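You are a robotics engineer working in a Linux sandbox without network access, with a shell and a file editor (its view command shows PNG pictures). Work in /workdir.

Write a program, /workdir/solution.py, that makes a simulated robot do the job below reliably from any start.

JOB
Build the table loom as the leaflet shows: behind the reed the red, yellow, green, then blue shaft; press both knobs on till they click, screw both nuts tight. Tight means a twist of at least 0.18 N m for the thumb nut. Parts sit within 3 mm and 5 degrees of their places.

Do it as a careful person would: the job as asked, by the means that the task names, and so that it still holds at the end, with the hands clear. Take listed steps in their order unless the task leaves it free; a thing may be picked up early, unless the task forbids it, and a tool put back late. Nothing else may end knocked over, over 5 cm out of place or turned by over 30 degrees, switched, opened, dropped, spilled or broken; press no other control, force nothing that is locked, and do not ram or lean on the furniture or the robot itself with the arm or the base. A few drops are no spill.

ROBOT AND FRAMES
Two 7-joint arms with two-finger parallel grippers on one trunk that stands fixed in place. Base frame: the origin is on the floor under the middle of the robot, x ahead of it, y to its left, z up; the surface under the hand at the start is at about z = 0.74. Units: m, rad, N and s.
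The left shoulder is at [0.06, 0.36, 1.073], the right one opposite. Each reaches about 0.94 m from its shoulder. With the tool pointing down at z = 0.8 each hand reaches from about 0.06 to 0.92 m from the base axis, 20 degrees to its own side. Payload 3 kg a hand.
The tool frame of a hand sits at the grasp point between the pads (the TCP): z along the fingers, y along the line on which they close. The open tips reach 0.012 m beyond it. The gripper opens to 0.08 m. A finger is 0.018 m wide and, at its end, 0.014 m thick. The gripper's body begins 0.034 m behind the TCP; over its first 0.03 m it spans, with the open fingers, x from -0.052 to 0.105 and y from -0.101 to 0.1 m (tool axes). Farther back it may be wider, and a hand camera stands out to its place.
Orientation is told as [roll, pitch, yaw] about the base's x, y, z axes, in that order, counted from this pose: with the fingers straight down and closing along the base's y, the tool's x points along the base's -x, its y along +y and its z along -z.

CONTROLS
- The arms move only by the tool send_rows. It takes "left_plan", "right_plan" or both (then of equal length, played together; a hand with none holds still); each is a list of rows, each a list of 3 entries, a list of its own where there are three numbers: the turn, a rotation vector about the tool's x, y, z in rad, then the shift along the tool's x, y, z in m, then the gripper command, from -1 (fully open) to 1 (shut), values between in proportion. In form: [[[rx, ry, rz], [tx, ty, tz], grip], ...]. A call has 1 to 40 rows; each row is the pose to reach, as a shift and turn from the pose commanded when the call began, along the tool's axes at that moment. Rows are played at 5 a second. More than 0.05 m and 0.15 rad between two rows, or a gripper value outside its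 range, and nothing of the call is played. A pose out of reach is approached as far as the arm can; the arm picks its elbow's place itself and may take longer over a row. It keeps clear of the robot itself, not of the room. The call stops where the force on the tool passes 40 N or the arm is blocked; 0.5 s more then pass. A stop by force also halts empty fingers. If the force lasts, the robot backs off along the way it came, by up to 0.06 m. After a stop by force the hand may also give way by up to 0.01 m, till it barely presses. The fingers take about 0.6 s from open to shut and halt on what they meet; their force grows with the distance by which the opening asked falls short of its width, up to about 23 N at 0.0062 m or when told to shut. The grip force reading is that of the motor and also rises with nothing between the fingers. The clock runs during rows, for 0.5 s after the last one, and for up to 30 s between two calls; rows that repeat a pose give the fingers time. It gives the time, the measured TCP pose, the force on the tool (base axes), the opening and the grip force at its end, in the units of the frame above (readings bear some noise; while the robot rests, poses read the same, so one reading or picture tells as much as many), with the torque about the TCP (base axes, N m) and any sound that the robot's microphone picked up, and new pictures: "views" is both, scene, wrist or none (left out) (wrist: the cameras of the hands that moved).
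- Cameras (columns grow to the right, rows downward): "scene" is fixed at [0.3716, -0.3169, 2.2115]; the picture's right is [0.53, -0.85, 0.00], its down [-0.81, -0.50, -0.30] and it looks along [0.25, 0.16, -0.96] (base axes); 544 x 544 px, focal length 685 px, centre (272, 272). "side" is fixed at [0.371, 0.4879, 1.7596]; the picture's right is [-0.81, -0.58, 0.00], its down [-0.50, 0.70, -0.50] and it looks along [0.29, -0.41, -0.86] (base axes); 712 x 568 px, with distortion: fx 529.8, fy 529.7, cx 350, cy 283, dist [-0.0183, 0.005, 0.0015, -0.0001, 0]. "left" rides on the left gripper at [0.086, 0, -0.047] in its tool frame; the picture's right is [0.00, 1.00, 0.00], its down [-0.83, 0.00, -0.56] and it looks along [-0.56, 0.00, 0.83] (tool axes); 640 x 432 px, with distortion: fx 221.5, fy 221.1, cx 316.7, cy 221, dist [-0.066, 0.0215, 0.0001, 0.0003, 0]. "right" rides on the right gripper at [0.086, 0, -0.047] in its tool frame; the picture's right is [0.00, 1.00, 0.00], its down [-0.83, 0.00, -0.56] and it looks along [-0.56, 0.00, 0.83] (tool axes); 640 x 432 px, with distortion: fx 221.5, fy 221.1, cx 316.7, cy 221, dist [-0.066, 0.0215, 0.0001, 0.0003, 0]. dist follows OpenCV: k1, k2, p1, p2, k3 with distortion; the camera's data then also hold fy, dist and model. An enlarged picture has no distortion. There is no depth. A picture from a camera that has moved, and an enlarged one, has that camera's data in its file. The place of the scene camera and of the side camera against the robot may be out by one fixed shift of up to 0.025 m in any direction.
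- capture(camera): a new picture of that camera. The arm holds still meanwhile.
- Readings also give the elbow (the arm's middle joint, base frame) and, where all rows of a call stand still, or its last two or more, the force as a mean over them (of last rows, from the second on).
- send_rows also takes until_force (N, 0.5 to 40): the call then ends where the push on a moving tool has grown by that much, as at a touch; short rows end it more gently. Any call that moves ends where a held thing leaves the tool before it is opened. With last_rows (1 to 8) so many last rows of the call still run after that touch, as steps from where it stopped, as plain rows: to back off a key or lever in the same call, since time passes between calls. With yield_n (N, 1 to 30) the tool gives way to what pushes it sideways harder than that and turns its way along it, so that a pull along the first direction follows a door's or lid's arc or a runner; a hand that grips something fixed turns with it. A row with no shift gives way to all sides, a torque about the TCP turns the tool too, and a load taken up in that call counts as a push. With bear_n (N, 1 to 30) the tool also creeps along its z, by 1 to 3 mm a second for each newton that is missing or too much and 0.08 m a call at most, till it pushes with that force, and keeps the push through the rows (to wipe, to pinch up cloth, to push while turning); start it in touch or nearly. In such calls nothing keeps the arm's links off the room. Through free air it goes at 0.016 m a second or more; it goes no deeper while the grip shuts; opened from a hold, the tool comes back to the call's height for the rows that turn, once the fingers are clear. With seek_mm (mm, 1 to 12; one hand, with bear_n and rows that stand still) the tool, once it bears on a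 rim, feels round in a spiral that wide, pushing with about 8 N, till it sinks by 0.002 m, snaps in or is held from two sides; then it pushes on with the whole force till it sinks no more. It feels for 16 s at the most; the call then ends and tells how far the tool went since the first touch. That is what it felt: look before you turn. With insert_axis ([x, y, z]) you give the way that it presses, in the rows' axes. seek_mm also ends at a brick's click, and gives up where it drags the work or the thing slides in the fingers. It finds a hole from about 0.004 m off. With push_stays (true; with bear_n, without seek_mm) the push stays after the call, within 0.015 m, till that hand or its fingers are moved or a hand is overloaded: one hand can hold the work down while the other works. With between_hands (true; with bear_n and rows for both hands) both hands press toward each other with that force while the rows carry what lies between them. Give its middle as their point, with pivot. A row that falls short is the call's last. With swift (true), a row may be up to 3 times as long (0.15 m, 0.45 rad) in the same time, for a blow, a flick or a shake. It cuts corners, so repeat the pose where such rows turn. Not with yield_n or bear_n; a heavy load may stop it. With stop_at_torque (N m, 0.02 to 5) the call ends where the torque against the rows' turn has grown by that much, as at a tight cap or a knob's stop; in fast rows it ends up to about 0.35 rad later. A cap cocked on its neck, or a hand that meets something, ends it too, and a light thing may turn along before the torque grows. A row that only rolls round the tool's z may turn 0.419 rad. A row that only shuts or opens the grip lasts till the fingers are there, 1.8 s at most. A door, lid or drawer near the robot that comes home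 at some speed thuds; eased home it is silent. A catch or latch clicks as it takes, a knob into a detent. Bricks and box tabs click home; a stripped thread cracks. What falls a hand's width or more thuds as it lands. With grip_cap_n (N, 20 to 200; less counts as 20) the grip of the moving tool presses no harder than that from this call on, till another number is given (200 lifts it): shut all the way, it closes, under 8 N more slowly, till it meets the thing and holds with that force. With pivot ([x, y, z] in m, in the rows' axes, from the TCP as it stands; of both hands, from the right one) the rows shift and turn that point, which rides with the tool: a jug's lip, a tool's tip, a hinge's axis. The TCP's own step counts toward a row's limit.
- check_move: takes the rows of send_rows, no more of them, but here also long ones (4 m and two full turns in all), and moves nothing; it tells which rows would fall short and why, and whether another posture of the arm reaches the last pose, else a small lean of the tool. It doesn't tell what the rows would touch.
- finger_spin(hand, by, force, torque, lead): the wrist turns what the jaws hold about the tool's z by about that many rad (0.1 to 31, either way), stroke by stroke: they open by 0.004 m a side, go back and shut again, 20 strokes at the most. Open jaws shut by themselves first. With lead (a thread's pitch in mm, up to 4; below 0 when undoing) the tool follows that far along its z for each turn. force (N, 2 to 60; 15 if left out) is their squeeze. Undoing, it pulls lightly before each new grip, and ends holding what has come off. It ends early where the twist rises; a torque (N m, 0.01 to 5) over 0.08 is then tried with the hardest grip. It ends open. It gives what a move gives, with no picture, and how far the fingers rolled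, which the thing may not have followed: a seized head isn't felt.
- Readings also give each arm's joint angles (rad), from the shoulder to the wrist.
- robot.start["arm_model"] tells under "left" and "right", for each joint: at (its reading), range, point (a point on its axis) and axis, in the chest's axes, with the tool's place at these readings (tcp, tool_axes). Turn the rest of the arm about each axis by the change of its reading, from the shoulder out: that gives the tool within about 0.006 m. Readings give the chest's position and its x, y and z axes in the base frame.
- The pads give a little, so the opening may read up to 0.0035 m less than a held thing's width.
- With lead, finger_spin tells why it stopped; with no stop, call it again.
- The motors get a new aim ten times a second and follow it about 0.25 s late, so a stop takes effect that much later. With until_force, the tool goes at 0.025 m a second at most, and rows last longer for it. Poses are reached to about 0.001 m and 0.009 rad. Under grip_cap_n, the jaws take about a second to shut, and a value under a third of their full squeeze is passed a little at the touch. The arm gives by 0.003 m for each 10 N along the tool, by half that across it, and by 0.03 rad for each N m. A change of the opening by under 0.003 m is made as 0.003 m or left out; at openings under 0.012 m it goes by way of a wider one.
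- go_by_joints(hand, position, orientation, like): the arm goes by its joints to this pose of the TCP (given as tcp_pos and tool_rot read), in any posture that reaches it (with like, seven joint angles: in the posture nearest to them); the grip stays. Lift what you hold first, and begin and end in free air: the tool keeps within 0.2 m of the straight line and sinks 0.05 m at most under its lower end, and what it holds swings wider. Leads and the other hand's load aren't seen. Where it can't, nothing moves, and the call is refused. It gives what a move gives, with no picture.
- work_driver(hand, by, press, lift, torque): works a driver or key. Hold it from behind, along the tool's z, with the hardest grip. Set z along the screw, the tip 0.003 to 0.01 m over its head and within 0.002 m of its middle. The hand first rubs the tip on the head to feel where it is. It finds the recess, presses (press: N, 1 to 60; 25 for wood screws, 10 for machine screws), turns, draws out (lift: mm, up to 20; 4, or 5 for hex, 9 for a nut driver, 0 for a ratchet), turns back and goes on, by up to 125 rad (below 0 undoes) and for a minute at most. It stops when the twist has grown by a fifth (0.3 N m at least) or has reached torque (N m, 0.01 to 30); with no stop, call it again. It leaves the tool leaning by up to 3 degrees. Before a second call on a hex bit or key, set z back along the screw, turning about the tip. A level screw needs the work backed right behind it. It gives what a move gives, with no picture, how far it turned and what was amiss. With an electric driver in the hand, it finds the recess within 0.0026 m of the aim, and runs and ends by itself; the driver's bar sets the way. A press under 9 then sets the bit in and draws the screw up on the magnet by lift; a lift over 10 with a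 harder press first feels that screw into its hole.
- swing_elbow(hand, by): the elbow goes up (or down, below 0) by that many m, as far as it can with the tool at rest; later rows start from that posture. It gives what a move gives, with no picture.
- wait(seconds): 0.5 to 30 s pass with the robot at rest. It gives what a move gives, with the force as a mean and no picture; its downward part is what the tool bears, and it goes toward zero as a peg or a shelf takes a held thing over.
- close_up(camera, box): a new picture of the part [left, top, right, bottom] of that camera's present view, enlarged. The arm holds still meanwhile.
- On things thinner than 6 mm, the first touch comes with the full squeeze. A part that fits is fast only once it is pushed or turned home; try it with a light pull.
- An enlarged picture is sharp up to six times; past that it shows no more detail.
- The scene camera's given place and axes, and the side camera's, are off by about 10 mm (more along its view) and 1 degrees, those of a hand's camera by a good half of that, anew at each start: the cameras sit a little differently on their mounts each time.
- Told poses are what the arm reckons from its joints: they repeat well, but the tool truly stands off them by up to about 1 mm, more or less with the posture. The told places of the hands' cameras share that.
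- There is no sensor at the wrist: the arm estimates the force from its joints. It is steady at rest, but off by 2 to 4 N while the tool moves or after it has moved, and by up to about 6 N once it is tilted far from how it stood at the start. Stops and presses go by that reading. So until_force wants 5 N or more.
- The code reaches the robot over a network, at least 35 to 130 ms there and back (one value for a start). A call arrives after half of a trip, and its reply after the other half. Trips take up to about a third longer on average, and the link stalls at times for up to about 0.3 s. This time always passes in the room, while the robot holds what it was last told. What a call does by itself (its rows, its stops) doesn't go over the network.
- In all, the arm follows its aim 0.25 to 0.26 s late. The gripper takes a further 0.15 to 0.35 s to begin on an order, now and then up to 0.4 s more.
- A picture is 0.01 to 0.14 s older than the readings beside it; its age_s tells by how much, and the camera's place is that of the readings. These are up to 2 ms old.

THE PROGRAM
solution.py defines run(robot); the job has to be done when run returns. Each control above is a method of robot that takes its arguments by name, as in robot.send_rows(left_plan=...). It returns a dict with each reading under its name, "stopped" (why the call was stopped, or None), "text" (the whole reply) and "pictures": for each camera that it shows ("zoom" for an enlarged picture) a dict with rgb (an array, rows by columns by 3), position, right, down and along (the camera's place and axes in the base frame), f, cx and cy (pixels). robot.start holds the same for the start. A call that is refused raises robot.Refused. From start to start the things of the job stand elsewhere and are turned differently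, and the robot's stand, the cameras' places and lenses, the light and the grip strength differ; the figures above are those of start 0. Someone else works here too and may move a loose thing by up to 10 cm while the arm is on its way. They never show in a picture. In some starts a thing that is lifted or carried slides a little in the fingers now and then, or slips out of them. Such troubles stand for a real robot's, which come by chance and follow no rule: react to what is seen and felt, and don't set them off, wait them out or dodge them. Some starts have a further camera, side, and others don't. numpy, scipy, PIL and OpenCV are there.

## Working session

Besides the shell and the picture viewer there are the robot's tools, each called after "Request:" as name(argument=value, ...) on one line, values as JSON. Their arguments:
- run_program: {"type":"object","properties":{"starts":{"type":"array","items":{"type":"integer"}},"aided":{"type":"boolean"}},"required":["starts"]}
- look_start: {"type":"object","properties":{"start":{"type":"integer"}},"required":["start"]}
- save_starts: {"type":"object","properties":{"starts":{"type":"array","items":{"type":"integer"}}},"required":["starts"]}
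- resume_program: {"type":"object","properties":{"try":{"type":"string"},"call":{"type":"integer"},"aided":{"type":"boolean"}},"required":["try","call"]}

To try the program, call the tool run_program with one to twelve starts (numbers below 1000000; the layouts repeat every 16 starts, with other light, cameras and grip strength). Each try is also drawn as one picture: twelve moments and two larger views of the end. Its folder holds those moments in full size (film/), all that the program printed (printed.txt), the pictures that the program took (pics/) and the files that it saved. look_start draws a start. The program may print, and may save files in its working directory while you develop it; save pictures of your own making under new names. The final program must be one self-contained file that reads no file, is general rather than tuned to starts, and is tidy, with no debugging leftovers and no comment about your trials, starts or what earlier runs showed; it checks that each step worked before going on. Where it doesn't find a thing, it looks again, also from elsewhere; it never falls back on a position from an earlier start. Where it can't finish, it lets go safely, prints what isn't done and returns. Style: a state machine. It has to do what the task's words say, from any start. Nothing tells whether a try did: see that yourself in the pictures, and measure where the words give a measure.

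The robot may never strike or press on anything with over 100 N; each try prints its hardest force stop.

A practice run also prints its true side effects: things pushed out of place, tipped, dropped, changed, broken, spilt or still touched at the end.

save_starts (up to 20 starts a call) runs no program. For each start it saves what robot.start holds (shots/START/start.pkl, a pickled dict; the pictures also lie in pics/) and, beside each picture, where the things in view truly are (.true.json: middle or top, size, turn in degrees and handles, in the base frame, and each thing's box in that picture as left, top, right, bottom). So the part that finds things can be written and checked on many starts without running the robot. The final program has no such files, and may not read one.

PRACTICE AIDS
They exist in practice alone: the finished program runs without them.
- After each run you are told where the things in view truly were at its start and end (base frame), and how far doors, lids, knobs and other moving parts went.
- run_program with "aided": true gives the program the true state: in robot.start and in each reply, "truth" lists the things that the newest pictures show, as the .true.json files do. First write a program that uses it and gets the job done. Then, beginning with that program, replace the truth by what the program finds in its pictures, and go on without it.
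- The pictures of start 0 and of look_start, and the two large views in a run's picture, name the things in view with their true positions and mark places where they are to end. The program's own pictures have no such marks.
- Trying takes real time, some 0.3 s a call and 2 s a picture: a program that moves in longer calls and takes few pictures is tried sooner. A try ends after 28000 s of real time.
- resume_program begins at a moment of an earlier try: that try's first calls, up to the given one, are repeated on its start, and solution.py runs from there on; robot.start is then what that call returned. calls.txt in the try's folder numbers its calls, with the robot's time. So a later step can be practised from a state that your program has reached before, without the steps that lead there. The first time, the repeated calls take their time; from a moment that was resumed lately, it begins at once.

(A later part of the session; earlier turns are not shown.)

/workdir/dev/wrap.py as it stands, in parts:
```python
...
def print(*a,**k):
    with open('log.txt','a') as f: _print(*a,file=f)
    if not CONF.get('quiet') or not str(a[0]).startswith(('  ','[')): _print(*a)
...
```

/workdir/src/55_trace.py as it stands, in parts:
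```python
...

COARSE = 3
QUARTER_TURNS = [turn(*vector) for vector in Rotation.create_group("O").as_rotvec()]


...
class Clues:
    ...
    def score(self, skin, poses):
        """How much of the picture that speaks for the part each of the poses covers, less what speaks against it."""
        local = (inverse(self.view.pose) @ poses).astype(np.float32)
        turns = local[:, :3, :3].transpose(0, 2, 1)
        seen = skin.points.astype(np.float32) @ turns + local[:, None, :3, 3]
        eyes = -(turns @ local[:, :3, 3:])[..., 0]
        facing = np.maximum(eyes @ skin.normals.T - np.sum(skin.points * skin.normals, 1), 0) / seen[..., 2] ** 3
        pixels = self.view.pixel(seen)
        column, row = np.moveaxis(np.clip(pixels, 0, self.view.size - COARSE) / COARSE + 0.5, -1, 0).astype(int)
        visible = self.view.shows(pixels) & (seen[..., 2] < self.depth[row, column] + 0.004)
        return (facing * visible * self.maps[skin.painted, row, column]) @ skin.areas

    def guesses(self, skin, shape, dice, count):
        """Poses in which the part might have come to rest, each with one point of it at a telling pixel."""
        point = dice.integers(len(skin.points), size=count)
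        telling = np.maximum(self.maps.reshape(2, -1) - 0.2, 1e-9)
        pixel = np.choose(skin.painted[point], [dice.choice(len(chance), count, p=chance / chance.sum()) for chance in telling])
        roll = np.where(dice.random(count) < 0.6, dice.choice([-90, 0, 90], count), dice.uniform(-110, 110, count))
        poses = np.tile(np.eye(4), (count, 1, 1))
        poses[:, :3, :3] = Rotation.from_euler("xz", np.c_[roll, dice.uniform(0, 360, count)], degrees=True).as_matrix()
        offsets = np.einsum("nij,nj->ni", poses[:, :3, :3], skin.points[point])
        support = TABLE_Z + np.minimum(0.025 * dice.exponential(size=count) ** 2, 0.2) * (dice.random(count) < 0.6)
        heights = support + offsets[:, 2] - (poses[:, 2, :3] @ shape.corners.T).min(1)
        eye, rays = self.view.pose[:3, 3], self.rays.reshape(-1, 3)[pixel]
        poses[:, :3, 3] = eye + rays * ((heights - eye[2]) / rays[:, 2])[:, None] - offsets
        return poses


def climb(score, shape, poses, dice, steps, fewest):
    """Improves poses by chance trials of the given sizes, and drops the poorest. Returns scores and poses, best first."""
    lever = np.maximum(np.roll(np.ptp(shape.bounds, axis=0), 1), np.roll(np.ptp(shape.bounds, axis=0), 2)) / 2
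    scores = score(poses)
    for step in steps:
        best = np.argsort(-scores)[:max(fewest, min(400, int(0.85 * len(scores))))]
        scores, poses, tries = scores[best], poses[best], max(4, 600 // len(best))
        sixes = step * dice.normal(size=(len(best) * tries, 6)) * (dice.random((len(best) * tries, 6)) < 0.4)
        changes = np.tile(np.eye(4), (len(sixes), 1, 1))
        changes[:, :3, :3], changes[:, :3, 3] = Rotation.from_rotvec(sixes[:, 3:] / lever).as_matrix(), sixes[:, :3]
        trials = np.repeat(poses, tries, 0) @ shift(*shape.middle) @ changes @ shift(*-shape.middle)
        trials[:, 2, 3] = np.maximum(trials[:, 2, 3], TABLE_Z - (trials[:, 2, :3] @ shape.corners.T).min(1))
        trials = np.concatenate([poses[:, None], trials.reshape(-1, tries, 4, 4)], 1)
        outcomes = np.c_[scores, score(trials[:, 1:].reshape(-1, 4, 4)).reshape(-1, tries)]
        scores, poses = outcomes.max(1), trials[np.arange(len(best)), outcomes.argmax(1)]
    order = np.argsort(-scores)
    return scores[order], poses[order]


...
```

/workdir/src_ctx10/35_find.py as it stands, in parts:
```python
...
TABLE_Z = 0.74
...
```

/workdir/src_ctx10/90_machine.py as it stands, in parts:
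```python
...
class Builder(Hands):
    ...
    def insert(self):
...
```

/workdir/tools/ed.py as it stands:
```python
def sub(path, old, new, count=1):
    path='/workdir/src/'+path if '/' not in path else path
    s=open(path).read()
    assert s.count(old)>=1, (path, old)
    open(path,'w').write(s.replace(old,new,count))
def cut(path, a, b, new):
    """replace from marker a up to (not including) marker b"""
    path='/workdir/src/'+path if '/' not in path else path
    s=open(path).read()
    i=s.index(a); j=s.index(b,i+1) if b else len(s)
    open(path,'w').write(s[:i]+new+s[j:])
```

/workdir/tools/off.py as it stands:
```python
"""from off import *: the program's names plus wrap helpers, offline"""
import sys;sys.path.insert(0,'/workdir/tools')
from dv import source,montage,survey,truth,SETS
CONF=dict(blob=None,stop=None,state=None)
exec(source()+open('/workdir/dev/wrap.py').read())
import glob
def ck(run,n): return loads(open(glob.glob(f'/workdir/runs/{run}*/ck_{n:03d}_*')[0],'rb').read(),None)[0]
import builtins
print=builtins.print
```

```bash
cd /workdir && ls tmp/m_*.png tmp/ov_t_* 2>/dev/null; cat dev/x_drop.py dev/x_slip.py dev/x_level.py
```

```text
tmp/m_041_04.png
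tmp/m_041_08.png
tmp/m_041_11.png
tmp/m_041_16.png
tmp/m_046_start1011_498.png
tmp/m_046_start1012_1264.png
tmp/m_046_start1013_789.png
tmp/ov_t_041_04.jpg
tmp/ov_t_041_08.jpg
tmp/ov_t_041_11.jpg
tmp/ov_t_041_16.jpg
tmp/ov_t_046_start1011_498.jpg
tmp/ov_t_046_start1012_1264.jpg
tmp/ov_t_046_start1013_789.jpg
def _choose(self):
    bench=self.bench;rng=np.random.default_rng(int(bench.base.pose[0,3]*1e5))
    def truth_of(name):
        t=P.last.get('truth') or []
        return [(x['name'],x['centre'],x['yaw'],x['tilt']) for x in (t['things'] if isinstance(t,dict) else t) if name.split()[-1] in x['name']]
    # heddle test on the front shaft
    arm=self.arms[1]
    front=min((p for p in bench.parts if p.kind.form=='shaft'),key=lambda p:p.pose[0,3])
    best=None
    for sx in (-1,1):
        for yaw in (90,-90):
            for tilt in (45,):
                tool=front.pose@tool_at((sx*.07675,0,.078),yaw*DEG,tilt*DEG)
                if tool[0,2]>0.3:
                    c=strain(arm,bench.room(),[tool,backed(tool,.03)],.0125+.008);print('stile',sx,yaw,c)
                    if not best or c<best[0]: best=c,tool
    tool=best[1]
    try:
        arm.opening=.0205
        self.travel(arm,backed(tool,.05));arm.go(backed(tool,.025),step=.01)
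        st=arm.close_in(tool,6);print('heddle',st,six(inverse(tool)@arm.pose),arm.force)
        v=[arm.look(apply(front.pose,front.shape.corners))]
        if not st:
            arm.jaws(SHUT);print('width',arm.width*1e3);v.append(arm.look(apply(front.pose,front.shape.corners)));arm.jaws(.0205)
        note('heddle',v,[(front.shape,front.pose)])
        arm.go(backed(tool,.05),step=.01)
    except Setback as e: print('heddle',e)
    order=[p for p in bench.parts if p is not bench.base]
    rank=dict(knob=0,nut=0,roller=1,shaft=2,reed=3,post=4,side=5,top=6,cap=7,beam=8)
    order.sort(key=lambda p:(rank[p.kind.form],p.pose[0,3] if p.kind.form in('shaft','roller','post') else -p.pose[1,3]))
    for k,part in enumerate(order):
        try:
            tk=worked_out(holds(self.arms,part),taker(bench,part,part.pose))
            if not tk: print('no grip',part.name);continue
            c,arm,grip,taking=tk[0]
            move=self.move=Move(c,arm,part,grip,taking,part.pose)
            Builder.__dict__['sight'](self);Builder.__dict__['take'](self)
            arm.go(raised(arm.pose,.025),step=.008)
            goal=arm.drawn_in(shift(.61-arm.point[0],bench.base.pose[1,3]-arm.point[1],0.1 if part.kind.form not in('shaft','reed') else .16)@arm.pose)
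            way=arm.through(arm.pose,self.route(arm,goal),step=.035)
            n=int(rng.integers(1,4));arm.aim=arm.pose
            plan=arm.plan(way[:n+2]);rows=plan[arm.name+'_plan']
            for r in rows[n-1:]: r[2]=1-2*(part.grasp.width+.005)/.08
            p0=arm.point.copy()
            arm.read(P.send_rows(**plan));arm.aim=arm.pose;arm.load=None;arm.opening=arm.width
            lastpose=arm.pose@arm.held
            print('DROP',k,part.name,'row',n,'moved',(arm.point-p0)*1e3)
            arm.go(arm.drawn_in(backed(arm.pose,.04)),step=.02)
            views=self.look_around(lastpose[:3,3])
            print('  truth',truth_of(part.name),'was',np.round(part.pose[:3,3],3).tolist())
            T=P.last.get('truth')
            open('drop_%02d.pkl'%k,'wb').write(dumps((part.name,bench.parts.index(part),lastpose,views,bench,T)))
            note('drop%d'%k,views,[(part.shape,part.pose)])
            if part.kind.form in('shaft','reed','post','side'): part.pose=shift(5,0,0)@part.pose
        except Setback as e:
            print('setback',part.name,e);self.lost=None
            try: self.clear_hands()
            except Setback as e: print(e)
    raise Stop
Builder.choose=_choose
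_search=Builder.search
def _s(self):
    part=self.lost
    if sum('is in sight' in s for s in self.setbacks)>=1: raise Stop
    if part and part is not self.bench.base and self.setbacks:
        views=self.look_around(part.pose[:3,3])
        open('drop_%03d.pkl'%P.calls,'wb').write(dumps((part.name,self.bench.parts.index(part),part.pose,views,self.bench,P.last.get('truth'))))
        note('around',views,[(part.shape,part.pose)])
    return _search(self)
Builder.search=_s
_choose=Builder.choose
def _c(self):
    if P.calls>1900: raise Stop
    return _choose(self)
Builder.choose=_c
def run(robot):
    import time
    h=Hands(robot);res=[]
    for arm in h.arms: arm.go(arm.home)
    shown=0
    for arm in h.arms:
        for side in (1,-1):
            for az in (-60,-30,0,30,60):
                line=''
                for y in np.arange(-0.15,0.86,0.1)*arm.sign:
                    tool=upright(0.49,y,0.745,az*DEG)@turn(y=-90*DEG)@tool_at((0,0,0),side*90*DEG)
                    back=backed(tool,0.07);high=raised(back,0.2)
                    way=arm.through(arm.pose,[high,back,tool,raised(tool,0.03),raised(tool,0.25),tool_at((0.6,0.15*arm.sign,1.1),-90*DEG*arm.sign)],step=0.2,swing=0.25)
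                    arm.aim=arm.pose
                    t=time.time()
                    try: r=robot.check_move(**arm.plan(way))['text']
                    except robot.Refused as e: r='REFUSED '+str(e)
                    res.append((arm.name,side,az,y,len(way),arm.winding(tool)[0]/DEG,r))
                    if shown<3: _print(r,time.time()-t);shown+=1
    pickle.dump(res,open('level.pkl','wb'))
```

```bash
cd /workdir && OMP_NUM_THREADS=1 python3 - <<'E'
from PIL import Image
a=Image.open('tmp/ov_t_041_11.jpg');b=Image.open('tmp/m_041_11.png').convert('RGB');print(a.size,b.size)
b=b.resize((a.size[0],int(b.size[1]*a.size[0]/b.size[0])),0)
c=Image.new('RGB',(a.size[0],a.size[1]+b.size[1]));c.paste(a,(0,0));c.paste(b,(0,a.size[1]));c.resize((c.size[0]*3//4,c.size[1]*3//4)).save('tmp/v.jpg',quality=88)
E
```

```text
(1920, 432) (642, 290)
```

View /workdir/tmp/v.jpg

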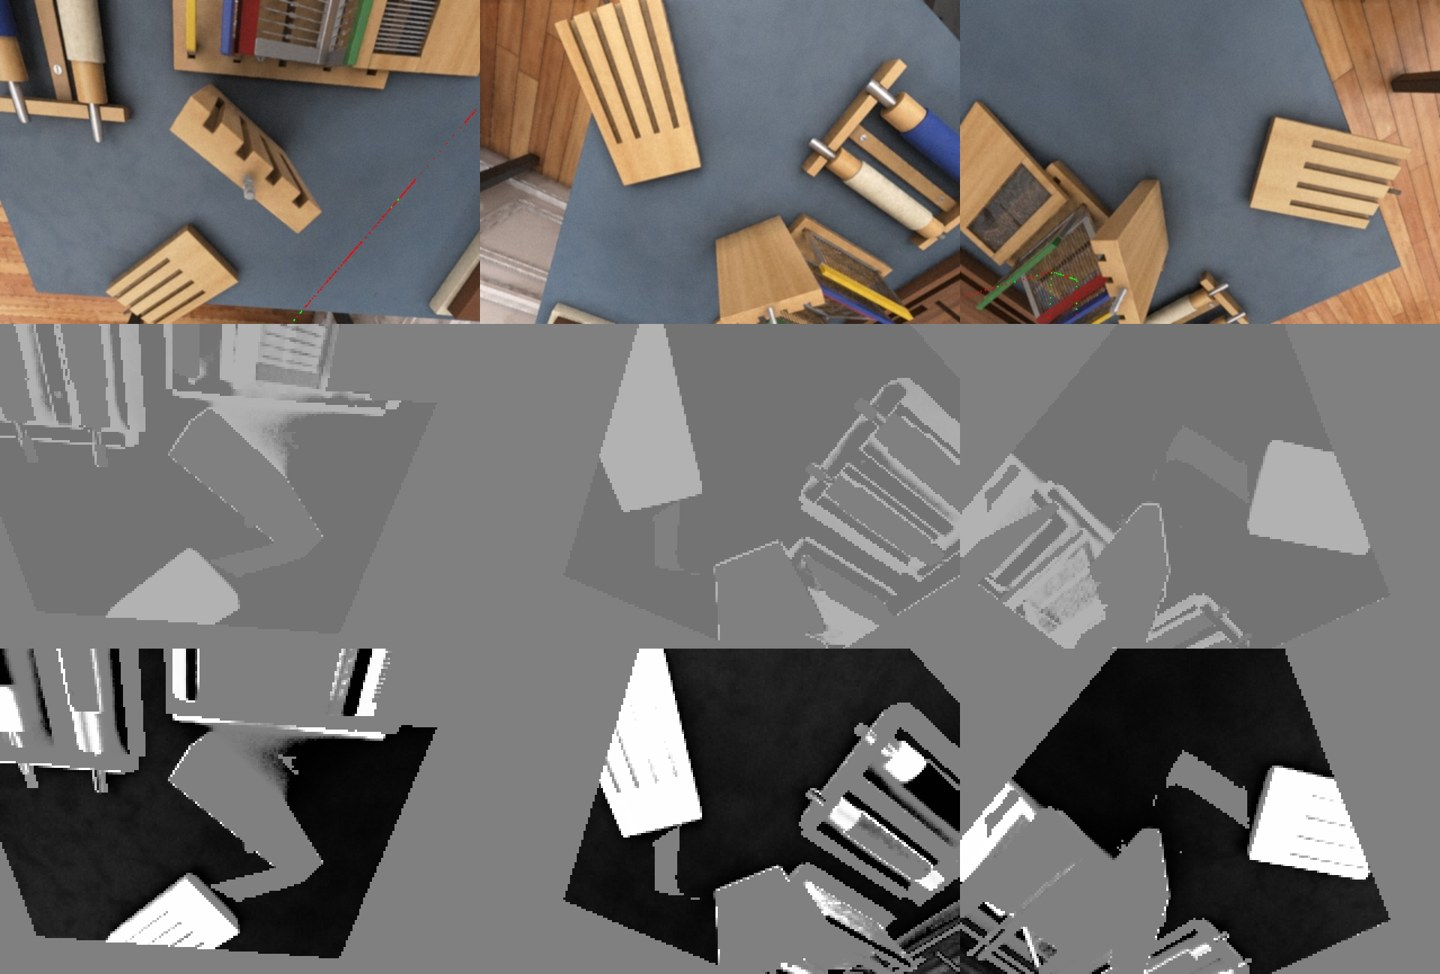

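```bash
cd /workdir && OMP_NUM_THREADS=1 python3 - <<'E'
import sys;sys.path.insert(0,'tools')
from ed import *
sub('55_trace.py',"np.sum(skin.points * skin.normals, 1), 0) / seen[..., 2] ** 3","np.sum(skin.points * skin.normals, 1), 0)\n        facing /= np.maximum(seen[..., 2], 0.2) ** 3")
sub('55_trace.py',"        trials[:, 2, 3] = np.maximum(trials[:, 2, 3], TABLE_Z - (trials[:, 2, :3] @ shape.corners.T).min(1))\n","        floor = TABLE_Z - (trials[:, 2, :3] @ shape.corners.T).min(1)\n        trials[:, 2, 3] = np.clip(trials[:, 2, 3], floor, floor + HIGHEST_REST)\n")
sub('55_trace.py',"** 2, 0.2) * (dice","** 2, HIGHEST_REST) * (dice")
sub('55_trace.py',"COARSE = 3\n","COARSE = 3\nHIGHEST_REST = 0.2\n")
E
(OMP_NUM_THREADS=1 python3 dev/d3.py 046_start1013:789 046_start1012:1264 046_start1011:498 041:04 041:08 041:11 041:16 041:07 041:00 041:02 041:03 041:05 > tmp/d3a.txt 2>&1 &
OMP_NUM_THREADS=1 python3 dev/d3.py 041:12 041:13 041:14 041:18 043_start1006:307 043_start1006:833 044_start1009:176 044_start1009:1855 044_start1009:2245 045_start1010:573 046_start1010:828 046_start1011:065 046_start1012:371 > tmp/d3b.txt 2>&1; wait); cat tmp/d3a.txt tmp/d3b.txt
```

```text
046_start1013:789 reed 6s
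    0.23 1.00 0.74 0.964 -0.388 0.774 yaw  104 up  0.04  0.98  0.21
    0.19 0.99 0.79 0.963 -0.393 0.786 yaw   98 up -0.01  0.90  0.44
    0.42 0.98 0.66 0.973 -0.390 0.760 yaw   90 up  0.04  0.99  0.15
    0.21 0.97 0.65 0.975 -0.380 0.763 yaw   98 up  0.01  1.00 -0.07
046_start1012:1264 reed 5s
    0.28 1.00 0.72 0.773 -0.445 0.758 yaw  -95 up  0.05 -0.99 -0.14
    0.12 0.90 0.62 0.749 -0.445 0.746 yaw   76 up -0.03  1.00  0.00
    0.65 0.72 0.44 0.774 -0.454 0.761 yaw   92 up -0.00 -1.00  0.01
046_start1011:498 beam 5s
    0.31 1.00 0.90 0.776 0.090 0.754 yaw   -2 up -0.04  0.96  0.28
    0.34 0.98 0.90 0.753 0.090 0.751 yaw   -1 up -0.00  0.96  0.28
    0.58 0.98 0.90 0.754 0.092 0.747 yaw   -1 up  0.00  1.00 -0.05
    0.34 0.94 0.90 0.771 0.094 0.757 yaw  179 up  0.01  0.93 -0.36
    0.38 0.94 0.87 0.771 0.089 0.754 yaw  179 up  0.02  1.00 -0.00
041:04 cloth roller 5s
    0.66 1.00 0.64 0.589 -0.362 0.765 yaw  -90 up -0.03  0.00  1.00
    0.40 0.96 0.63 0.588 -0.346 0.773 yaw   89 up -0.05 -0.00  1.00
041:08 red shaft 7s
    0.46 1.00 0.76 0.848 -0.347 0.808 yaw  -89 up  0.11  0.98  0.17
    0.41 1.00 0.83 0.844 -0.348 0.820 yaw  -86 up  0.03  1.00 -0.08
    0.43 1.00 0.92 0.808 -0.358 0.815 yaw  -99 up  0.05  1.00 -0.08
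    0.32 0.99 0.76 0.783 -0.347 0.875 yaw   89 up  0.07  0.99  0.16
    0.35 0.97 0.86 0.839 -0.351 0.794 yaw  -88 up  0.05  0.87  0.49
    0.33 0.97 0.75 0.849 -0.339 0.815 yaw  -89 up  0.05  1.00  0.04
    0.40 0.96 0.87 0.807 -0.365 0.804 yaw  -96 up -0.11  0.96 -0.26
    0.39 0.96 0.90 0.836 -0.341 0.801 yaw  -89 up -0.04  0.83  0.55
041:11 post 6s
    0.31 1.00 0.96 0.733 -0.681 0.780 yaw  136 up -0.18  0.97 -0.19
    0.45 0.99 0.96 0.738 -0.691 0.757 yaw  134 up -0.06  0.99 -0.10
    0.22 0.91 0.79 0.728 -0.683 0.783 yaw  -41 up  0.19  0.95  0.25
    0.39 0.75 0.68 0.720 -0.696 0.789 yaw  131 up -0.39 -0.90  0.19
041:16 reed cap 4s
    0.44 1.00 0.87 0.816 0.390 0.801 yaw   -7 up -0.01 -0.39  0.92
    0.36 1.00 0.94 0.839 0.399 0.769 yaw  173 up -0.02  0.41  0.91
    0.40 0.99 0.93 0.798 0.386 0.816 yaw  172 up -0.06  0.19  0.98
    0.28 0.98 0.93 0.835 0.399 0.769 yaw  172 up -0.02 -0.93  0.36
    0.34 0.95 0.92 0.838 0.394 0.768 yaw   -7 up -0.02  0.12 -0.99
    0.30 0.95 0.91 0.852 0.395 0.770 yaw   -7 up  0.06  0.91  0.41
    0.29 0.92 0.87 0.843 0.394 0.773 yaw  177 up  0.05  0.99 -0.14
041:07 blue shaft 7s
    0.27 1.00 0.68 0.762 -0.339 0.866 yaw   93 up -0.08  0.95 -0.31
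    0.39 0.91 0.80 0.763 -0.370 0.859 yaw   91 up  0.10  0.95 -0.30
    0.31 0.90 0.68 0.773 -0.373 0.836 yaw   96 up  0.01  0.92  0.39
    0.22 0.85 0.60 0.576 -0.315 0.783 yaw   90 up  0.03 -0.77  0.63
    0.33 0.82 0.68 0.751 -0.360 0.878 yaw   85 up  0.01  0.99 -0.13
    0.30 0.82 0.44 0.755 -0.337 0.847 yaw   84 up  0.06  0.99 -0.09
    0.41 0.80 0.71 0.783 -0.344 0.811 yaw   90 up -0.01  0.53  0.85
    0.35 0.80 0.69 0.786 -0.374 0.810 yaw   91 up -0.01  0.47  0.88
041:00 nut 6s
    0.95 1.00 0.90 0.621 0.293 0.746 yaw  -45 up  0.00  0.03  1.00
    0.72 0.93 0.88 0.621 0.293 0.751 yaw -108 up -0.00  0.29  0.96
    0.88 0.91 0.88 0.619 0.294 0.748 yaw   57 up  0.00  0.35  0.94
    0.56 0.86 0.85 0.622 0.291 0.753 yaw -122 up  0.00  0.66  0.75
    0.69 0.85 0.84 0.621 0.295 0.753 yaw  -12 up  0.00  0.82  0.58
    0.63 0.80 0.75 0.618 0.293 0.754 yaw   71 up  0.00  0.71  0.70
    0.64 0.79 0.83 0.618 0.293 0.754 yaw   75 up  0.00  0.68  0.74
    0.49 0.79 0.71 0.624 0.293 0.753 yaw  -98 up  0.00  0.97  0.24
041:02 nut 6s
    0.95 1.00 0.85 0.552 0.075 0.746 yaw   58 up -0.00  0.08  1.00
    0.65 0.87 0.84 0.551 0.077 0.752 yaw   48 up  0.00  0.64  0.77
    0.50 0.82 0.84 0.554 0.075 0.752 yaw  -82 up -0.00  0.78  0.63
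    0.76 0.80 0.84 0.553 0.073 0.752 yaw -172 up  0.00  0.44  0.90
    0.68 0.78 0.79 0.552 0.073 0.754 yaw -178 up -0.00  0.59  0.81
    0.52 0.78 0.65 0.551 0.072 0.754 yaw  156 up -0.00  0.97  0.24
    0.50 0.75 0.63 0.553 0.074 0.755 yaw -119 up  0.00  0.43 -0.90
    0.48 0.75 0.63 0.552 0.078 0.754 yaw  -11 up  0.00  1.00  0.05
041:03 knob 6s
    0.49 1.00 0.53 0.583 0.132 0.762 yaw  -90 up  0.00  0.98  0.19
    0.51 0.90 0.86 0.581 0.128 0.760 yaw -154 up -0.00  0.78  0.63
    0.51 0.90 0.74 0.584 0.127 0.760 yaw   90 up  0.00  1.00 -0.03
    0.50 0.84 0.77 0.580 0.129 0.763 yaw   20 up  0.00  0.86 -0.51
    0.51 0.79 0.64 0.581 0.129 0.759 yaw  -41 up  0.00  0.31  0.95
    0.61 0.78 0.41 0.586 0.127 0.760 yaw -146 up  0.00  0.53 -0.85
    0.82 0.77 0.56 0.581 0.130 0.757 yaw  147 up -0.00  0.35 -0.94
    0.42 0.76 0.70 0.581 0.129 0.764 yaw  167 up -0.00  0.78  0.62
041:05 warp roller 6s
    0.79 1.00 0.63 0.661 -0.357 0.759 yaw   90 up -0.01 -0.00  1.00
    0.41 0.91 0.61 0.661 -0.362 0.759 yaw  -90 up -0.01  0.00  1.00
    0.58 0.78 0.62 0.662 -0.375 0.763 yaw  -91 up -0.06 -0.00  1.00
    0.55 0.72 0.59 0.659 -0.356 0.764 yaw   89 up -0.02 -0.00  1.00
041:12 post 6s
    0.27 1.00 0.90 0.735 -0.679 0.776 yaw  125 up -0.18  0.97 -0.14
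    0.54 0.99 0.92 0.738 -0.689 0.755 yaw  133 up  0.02  1.00 -0.06
    0.18 0.88 0.80 0.740 -0.673 0.776 yaw  -54 up  0.12  0.97  0.20
    0.17 0.76 0.73 0.751 -0.687 0.786 yaw   33 up -0.03  0.98  0.20
    0.20 0.71 0.64 0.752 -0.676 0.769 yaw -145 up  0.01  0.99 -0.16
041:13 side 5s
    0.36 1.00 0.96 0.816 0.501 0.799 yaw   13 up -0.05  0.15  0.99
    0.38 0.87 0.73 0.825 0.498 0.798 yaw   11 up -0.05 -0.07 -1.00
    0.29 0.83 0.66 0.798 0.493 0.808 yaw -166 up  0.12 -0.18  0.98
041:14 side 6s
    0.28 1.00 0.75 0.769 0.468 0.796 yaw -170 up  0.04  0.97  0.22
    0.23 0.94 0.85 0.793 0.416 0.794 yaw  166 up  0.03  0.51  0.86
    0.28 0.92 0.74 0.806 0.483 0.791 yaw -159 up -0.03  0.64  0.77
    0.30 0.92 0.79 0.804 0.490 0.792 yaw -166 up -0.01  0.26  0.97
    0.18 0.90 0.62 0.799 0.474 0.811 yaw -158 up  0.03  0.66  0.75
    0.25 0.82 0.78 0.782 0.474 0.792 yaw    9 up -0.04  0.94 -0.35
041:18 beam 5s
    0.23 1.00 0.77 0.815 0.210 0.755 yaw  174 up  0.00  0.92  0.38
    0.34 1.00 0.85 0.805 0.211 0.756 yaw  174 up  0.01  0.97 -0.23
    0.21 0.99 0.87 0.763 0.215 0.758 yaw   -3 up -0.01  0.92 -0.39
    0.39 0.98 0.82 0.803 0.114 0.755 yaw   -3 up  0.00  0.99 -0.12
    0.20 0.88 0.77 0.800 0.211 0.759 yaw  173 up -0.03  0.77  0.63
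    0.24 0.82 0.65 0.798 0.214 0.752 yaw   -4 up  0.00  0.93 -0.36
    0.23 0.77 0.74 0.810 0.211 0.754 yaw   -6 up  0.00  0.99  0.10
043_start1006:307 knob 6s
    0.64 1.00 0.90 0.633 0.201 0.756 yaw  140 up -0.00  1.00  0.03
    0.57 0.98 0.94 0.636 0.203 0.756 yaw  -59 up -0.00  1.00 -0.01
    0.60 0.97 0.91 0.634 0.203 0.760 yaw   74 up -0.00  0.85  0.53
    0.54 0.97 0.88 0.635 0.203 0.759 yaw  -29 up  0.00  1.00  0.06
    0.67 0.97 0.95 0.636 0.202 0.756 yaw  -94 up -0.00  1.00  0.02
    0.70 0.97 0.92 0.635 0.201 0.756 yaw -148 up -0.00  0.95 -0.32
    0.62 0.93 0.79 0.632 0.202 0.761 yaw    6 up  0.00  0.92  0.40
    0.89 0.89 0.80 0.634 0.203 0.750 yaw   35 up -0.00  0.06  1.00
043_start1006:833 reed 7s
    0.32 1.00 0.31 0.960 -0.335 0.763 yaw  -78 up  0.02  0.97  0.24
    0.39 1.00 0.70 0.970 -0.351 0.762 yaw   90 up  0.01  0.98  0.18
    0.29 0.97 0.62 0.945 -0.348 0.778 yaw  -78 up -0.16  0.99 -0.02
    0.48 0.97 0.59 0.907 -0.337 0.753 yaw   88 up  0.05 -1.00 -0.07
    0.11 0.95 0.74 0.949 -0.343 0.755 yaw   49 up -0.05  1.00 -0.09
    0.26 0.94 0.43 0.958 -0.350 0.760 yaw  -73 up -0.02  1.00 -0.02
    0.16 0.93 0.80 0.936 -0.348 0.773 yaw   37 up  0.19  0.98 -0.02
044_start1009:176 side 7s
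    0.23 1.00 0.91 0.786 0.373 0.795 yaw  -11 up  0.00  0.71 -0.70
    0.24 0.98 0.77 0.779 0.366 0.809 yaw  -12 up  0.18  0.97  0.19
    0.24 0.97 0.72 0.791 0.360 0.805 yaw  -16 up -0.03  0.98 -0.21
    0.15 0.95 0.78 0.783 0.375 0.789 yaw  166 up  0.06  0.94 -0.35
    0.16 0.94 0.80 0.792 0.370 0.794 yaw  166 up -0.11  0.92 -0.37
    0.22 0.93 0.87 0.787 0.371 0.809 yaw  175 up  0.16  0.57  0.81
    0.39 0.91 0.88 0.784 0.366 0.799 yaw    0 up -0.05  0.04  1.00
    0.23 0.88 0.74 0.787 0.366 0.794 yaw  171 up -0.03  0.72 -0.70
044_start1009:1855 beam 5s
    0.33 1.00 0.76 0.682 0.411 0.754 yaw  -89 up  0.00  0.98 -0.18
    0.38 0.99 0.82 0.688 0.408 0.753 yaw   89 up -0.04  0.99  0.16
    0.29 0.79 0.60 0.682 0.403 0.755 yaw   91 up  0.04  0.14  0.99
    0.39 0.78 0.74 0.685 0.410 0.751 yaw  -89 up  0.00 -0.03 -1.00
044_start1009:2245 nut 6s
    0.63 1.00 0.72 0.527 0.015 0.821 yaw -144 up -0.00  0.41  0.91
    0.48 0.93 0.77 0.531 0.019 0.823 yaw  -59 up -0.00  0.43  0.90
    0.60 0.93 0.62 0.526 0.015 0.821 yaw  136 up -0.00  0.53  0.85
    0.47 0.77 0.52 0.532 0.019 0.828 yaw   28 up -0.00  0.56 -0.83
    0.43 0.72 0.60 0.530 0.021 0.825 yaw -160 up  0.00  0.28 -0.96
045_start1010:573 beam 6s
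    0.31 1.00 0.66 0.795 0.037 0.757 yaw    6 up  0.04  1.00  0.08
    0.41 0.99 0.72 0.804 0.038 0.755 yaw -174 up  0.00  1.00 -0.09
    0.48 0.98 0.70 0.795 0.037 0.755 yaw -174 up -0.00  1.00 -0.09
    0.44 0.82 0.74 0.796 0.032 0.759 yaw    6 up  0.02  0.37  0.93
    0.40 0.77 0.63 0.801 0.031 0.760 yaw -174 up  0.02 -0.37 -0.93
    0.37 0.71 0.41 0.795 0.037 0.760 yaw -174 up -0.00 -0.89 -0.46
046_start1010:828 nut 5s
    0.22 1.00 0.90 0.646 -0.024 0.842 yaw  -95 up -0.00  0.23  0.97
    0.17 0.99 0.84 0.644 -0.028 0.841 yaw -179 up  0.00  0.53  0.85
    0.24 0.73 0.66 0.641 -0.028 0.838 yaw   18 up  0.00  0.29 -0.96
    0.27 0.72 0.51 0.646 -0.025 0.853 yaw   40 up -0.00  0.31 -0.95
046_start1011:065 nut 6s
    0.93 1.00 0.89 0.588 -0.091 0.746 yaw -138 up -0.00  0.07  1.00
    0.59 0.88 0.82 0.589 -0.089 0.755 yaw  -28 up  0.00  0.58  0.81
    0.69 0.84 0.84 0.589 -0.092 0.752 yaw -129 up -0.00  0.68  0.73
    0.70 0.81 0.84 0.589 -0.092 0.753 yaw -137 up  0.00  0.76  0.65
    0.64 0.81 0.81 0.586 -0.092 0.754 yaw  138 up  0.00  0.71  0.71
    0.64 0.80 0.80 0.586 -0.092 0.754 yaw  127 up  0.00  0.68  0.73
    0.52 0.75 0.64 0.590 -0.091 0.753 yaw -111 up  0.00  0.62 -0.78
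    0.48 0.75 0.62 0.586 -0.093 0.756 yaw  147 up  0.00  1.00  0.08
046_start1012:371 knob 6s
    0.64 1.00 0.91 0.594 0.221 0.755 yaw   28 up  0.00  1.00 -0.02
    0.52 0.93 0.89 0.595 0.219 0.759 yaw -159 up -0.00  1.00  0.07
    0.50 0.91 0.79 0.596 0.216 0.761 yaw  -98 up  0.00  0.94  0.34
    0.54 0.90 0.75 0.597 0.218 0.759 yaw  127 up  0.00  1.00  0.09
    0.95 0.85 0.76 0.595 0.219 0.751 yaw -171 up  0.00  0.19  0.98
    0.97 0.77 0.57 0.594 0.220 0.756 yaw   17 up -0.00  0.02 -1.00
    0.95 0.76 0.83 0.595 0.220 0.751 yaw  -10 up  0.00  0.19  0.98
    0.61 0.72 0.85 0.593 0.220 0.756 yaw   59 up  0.00  1.00 -0.09
```

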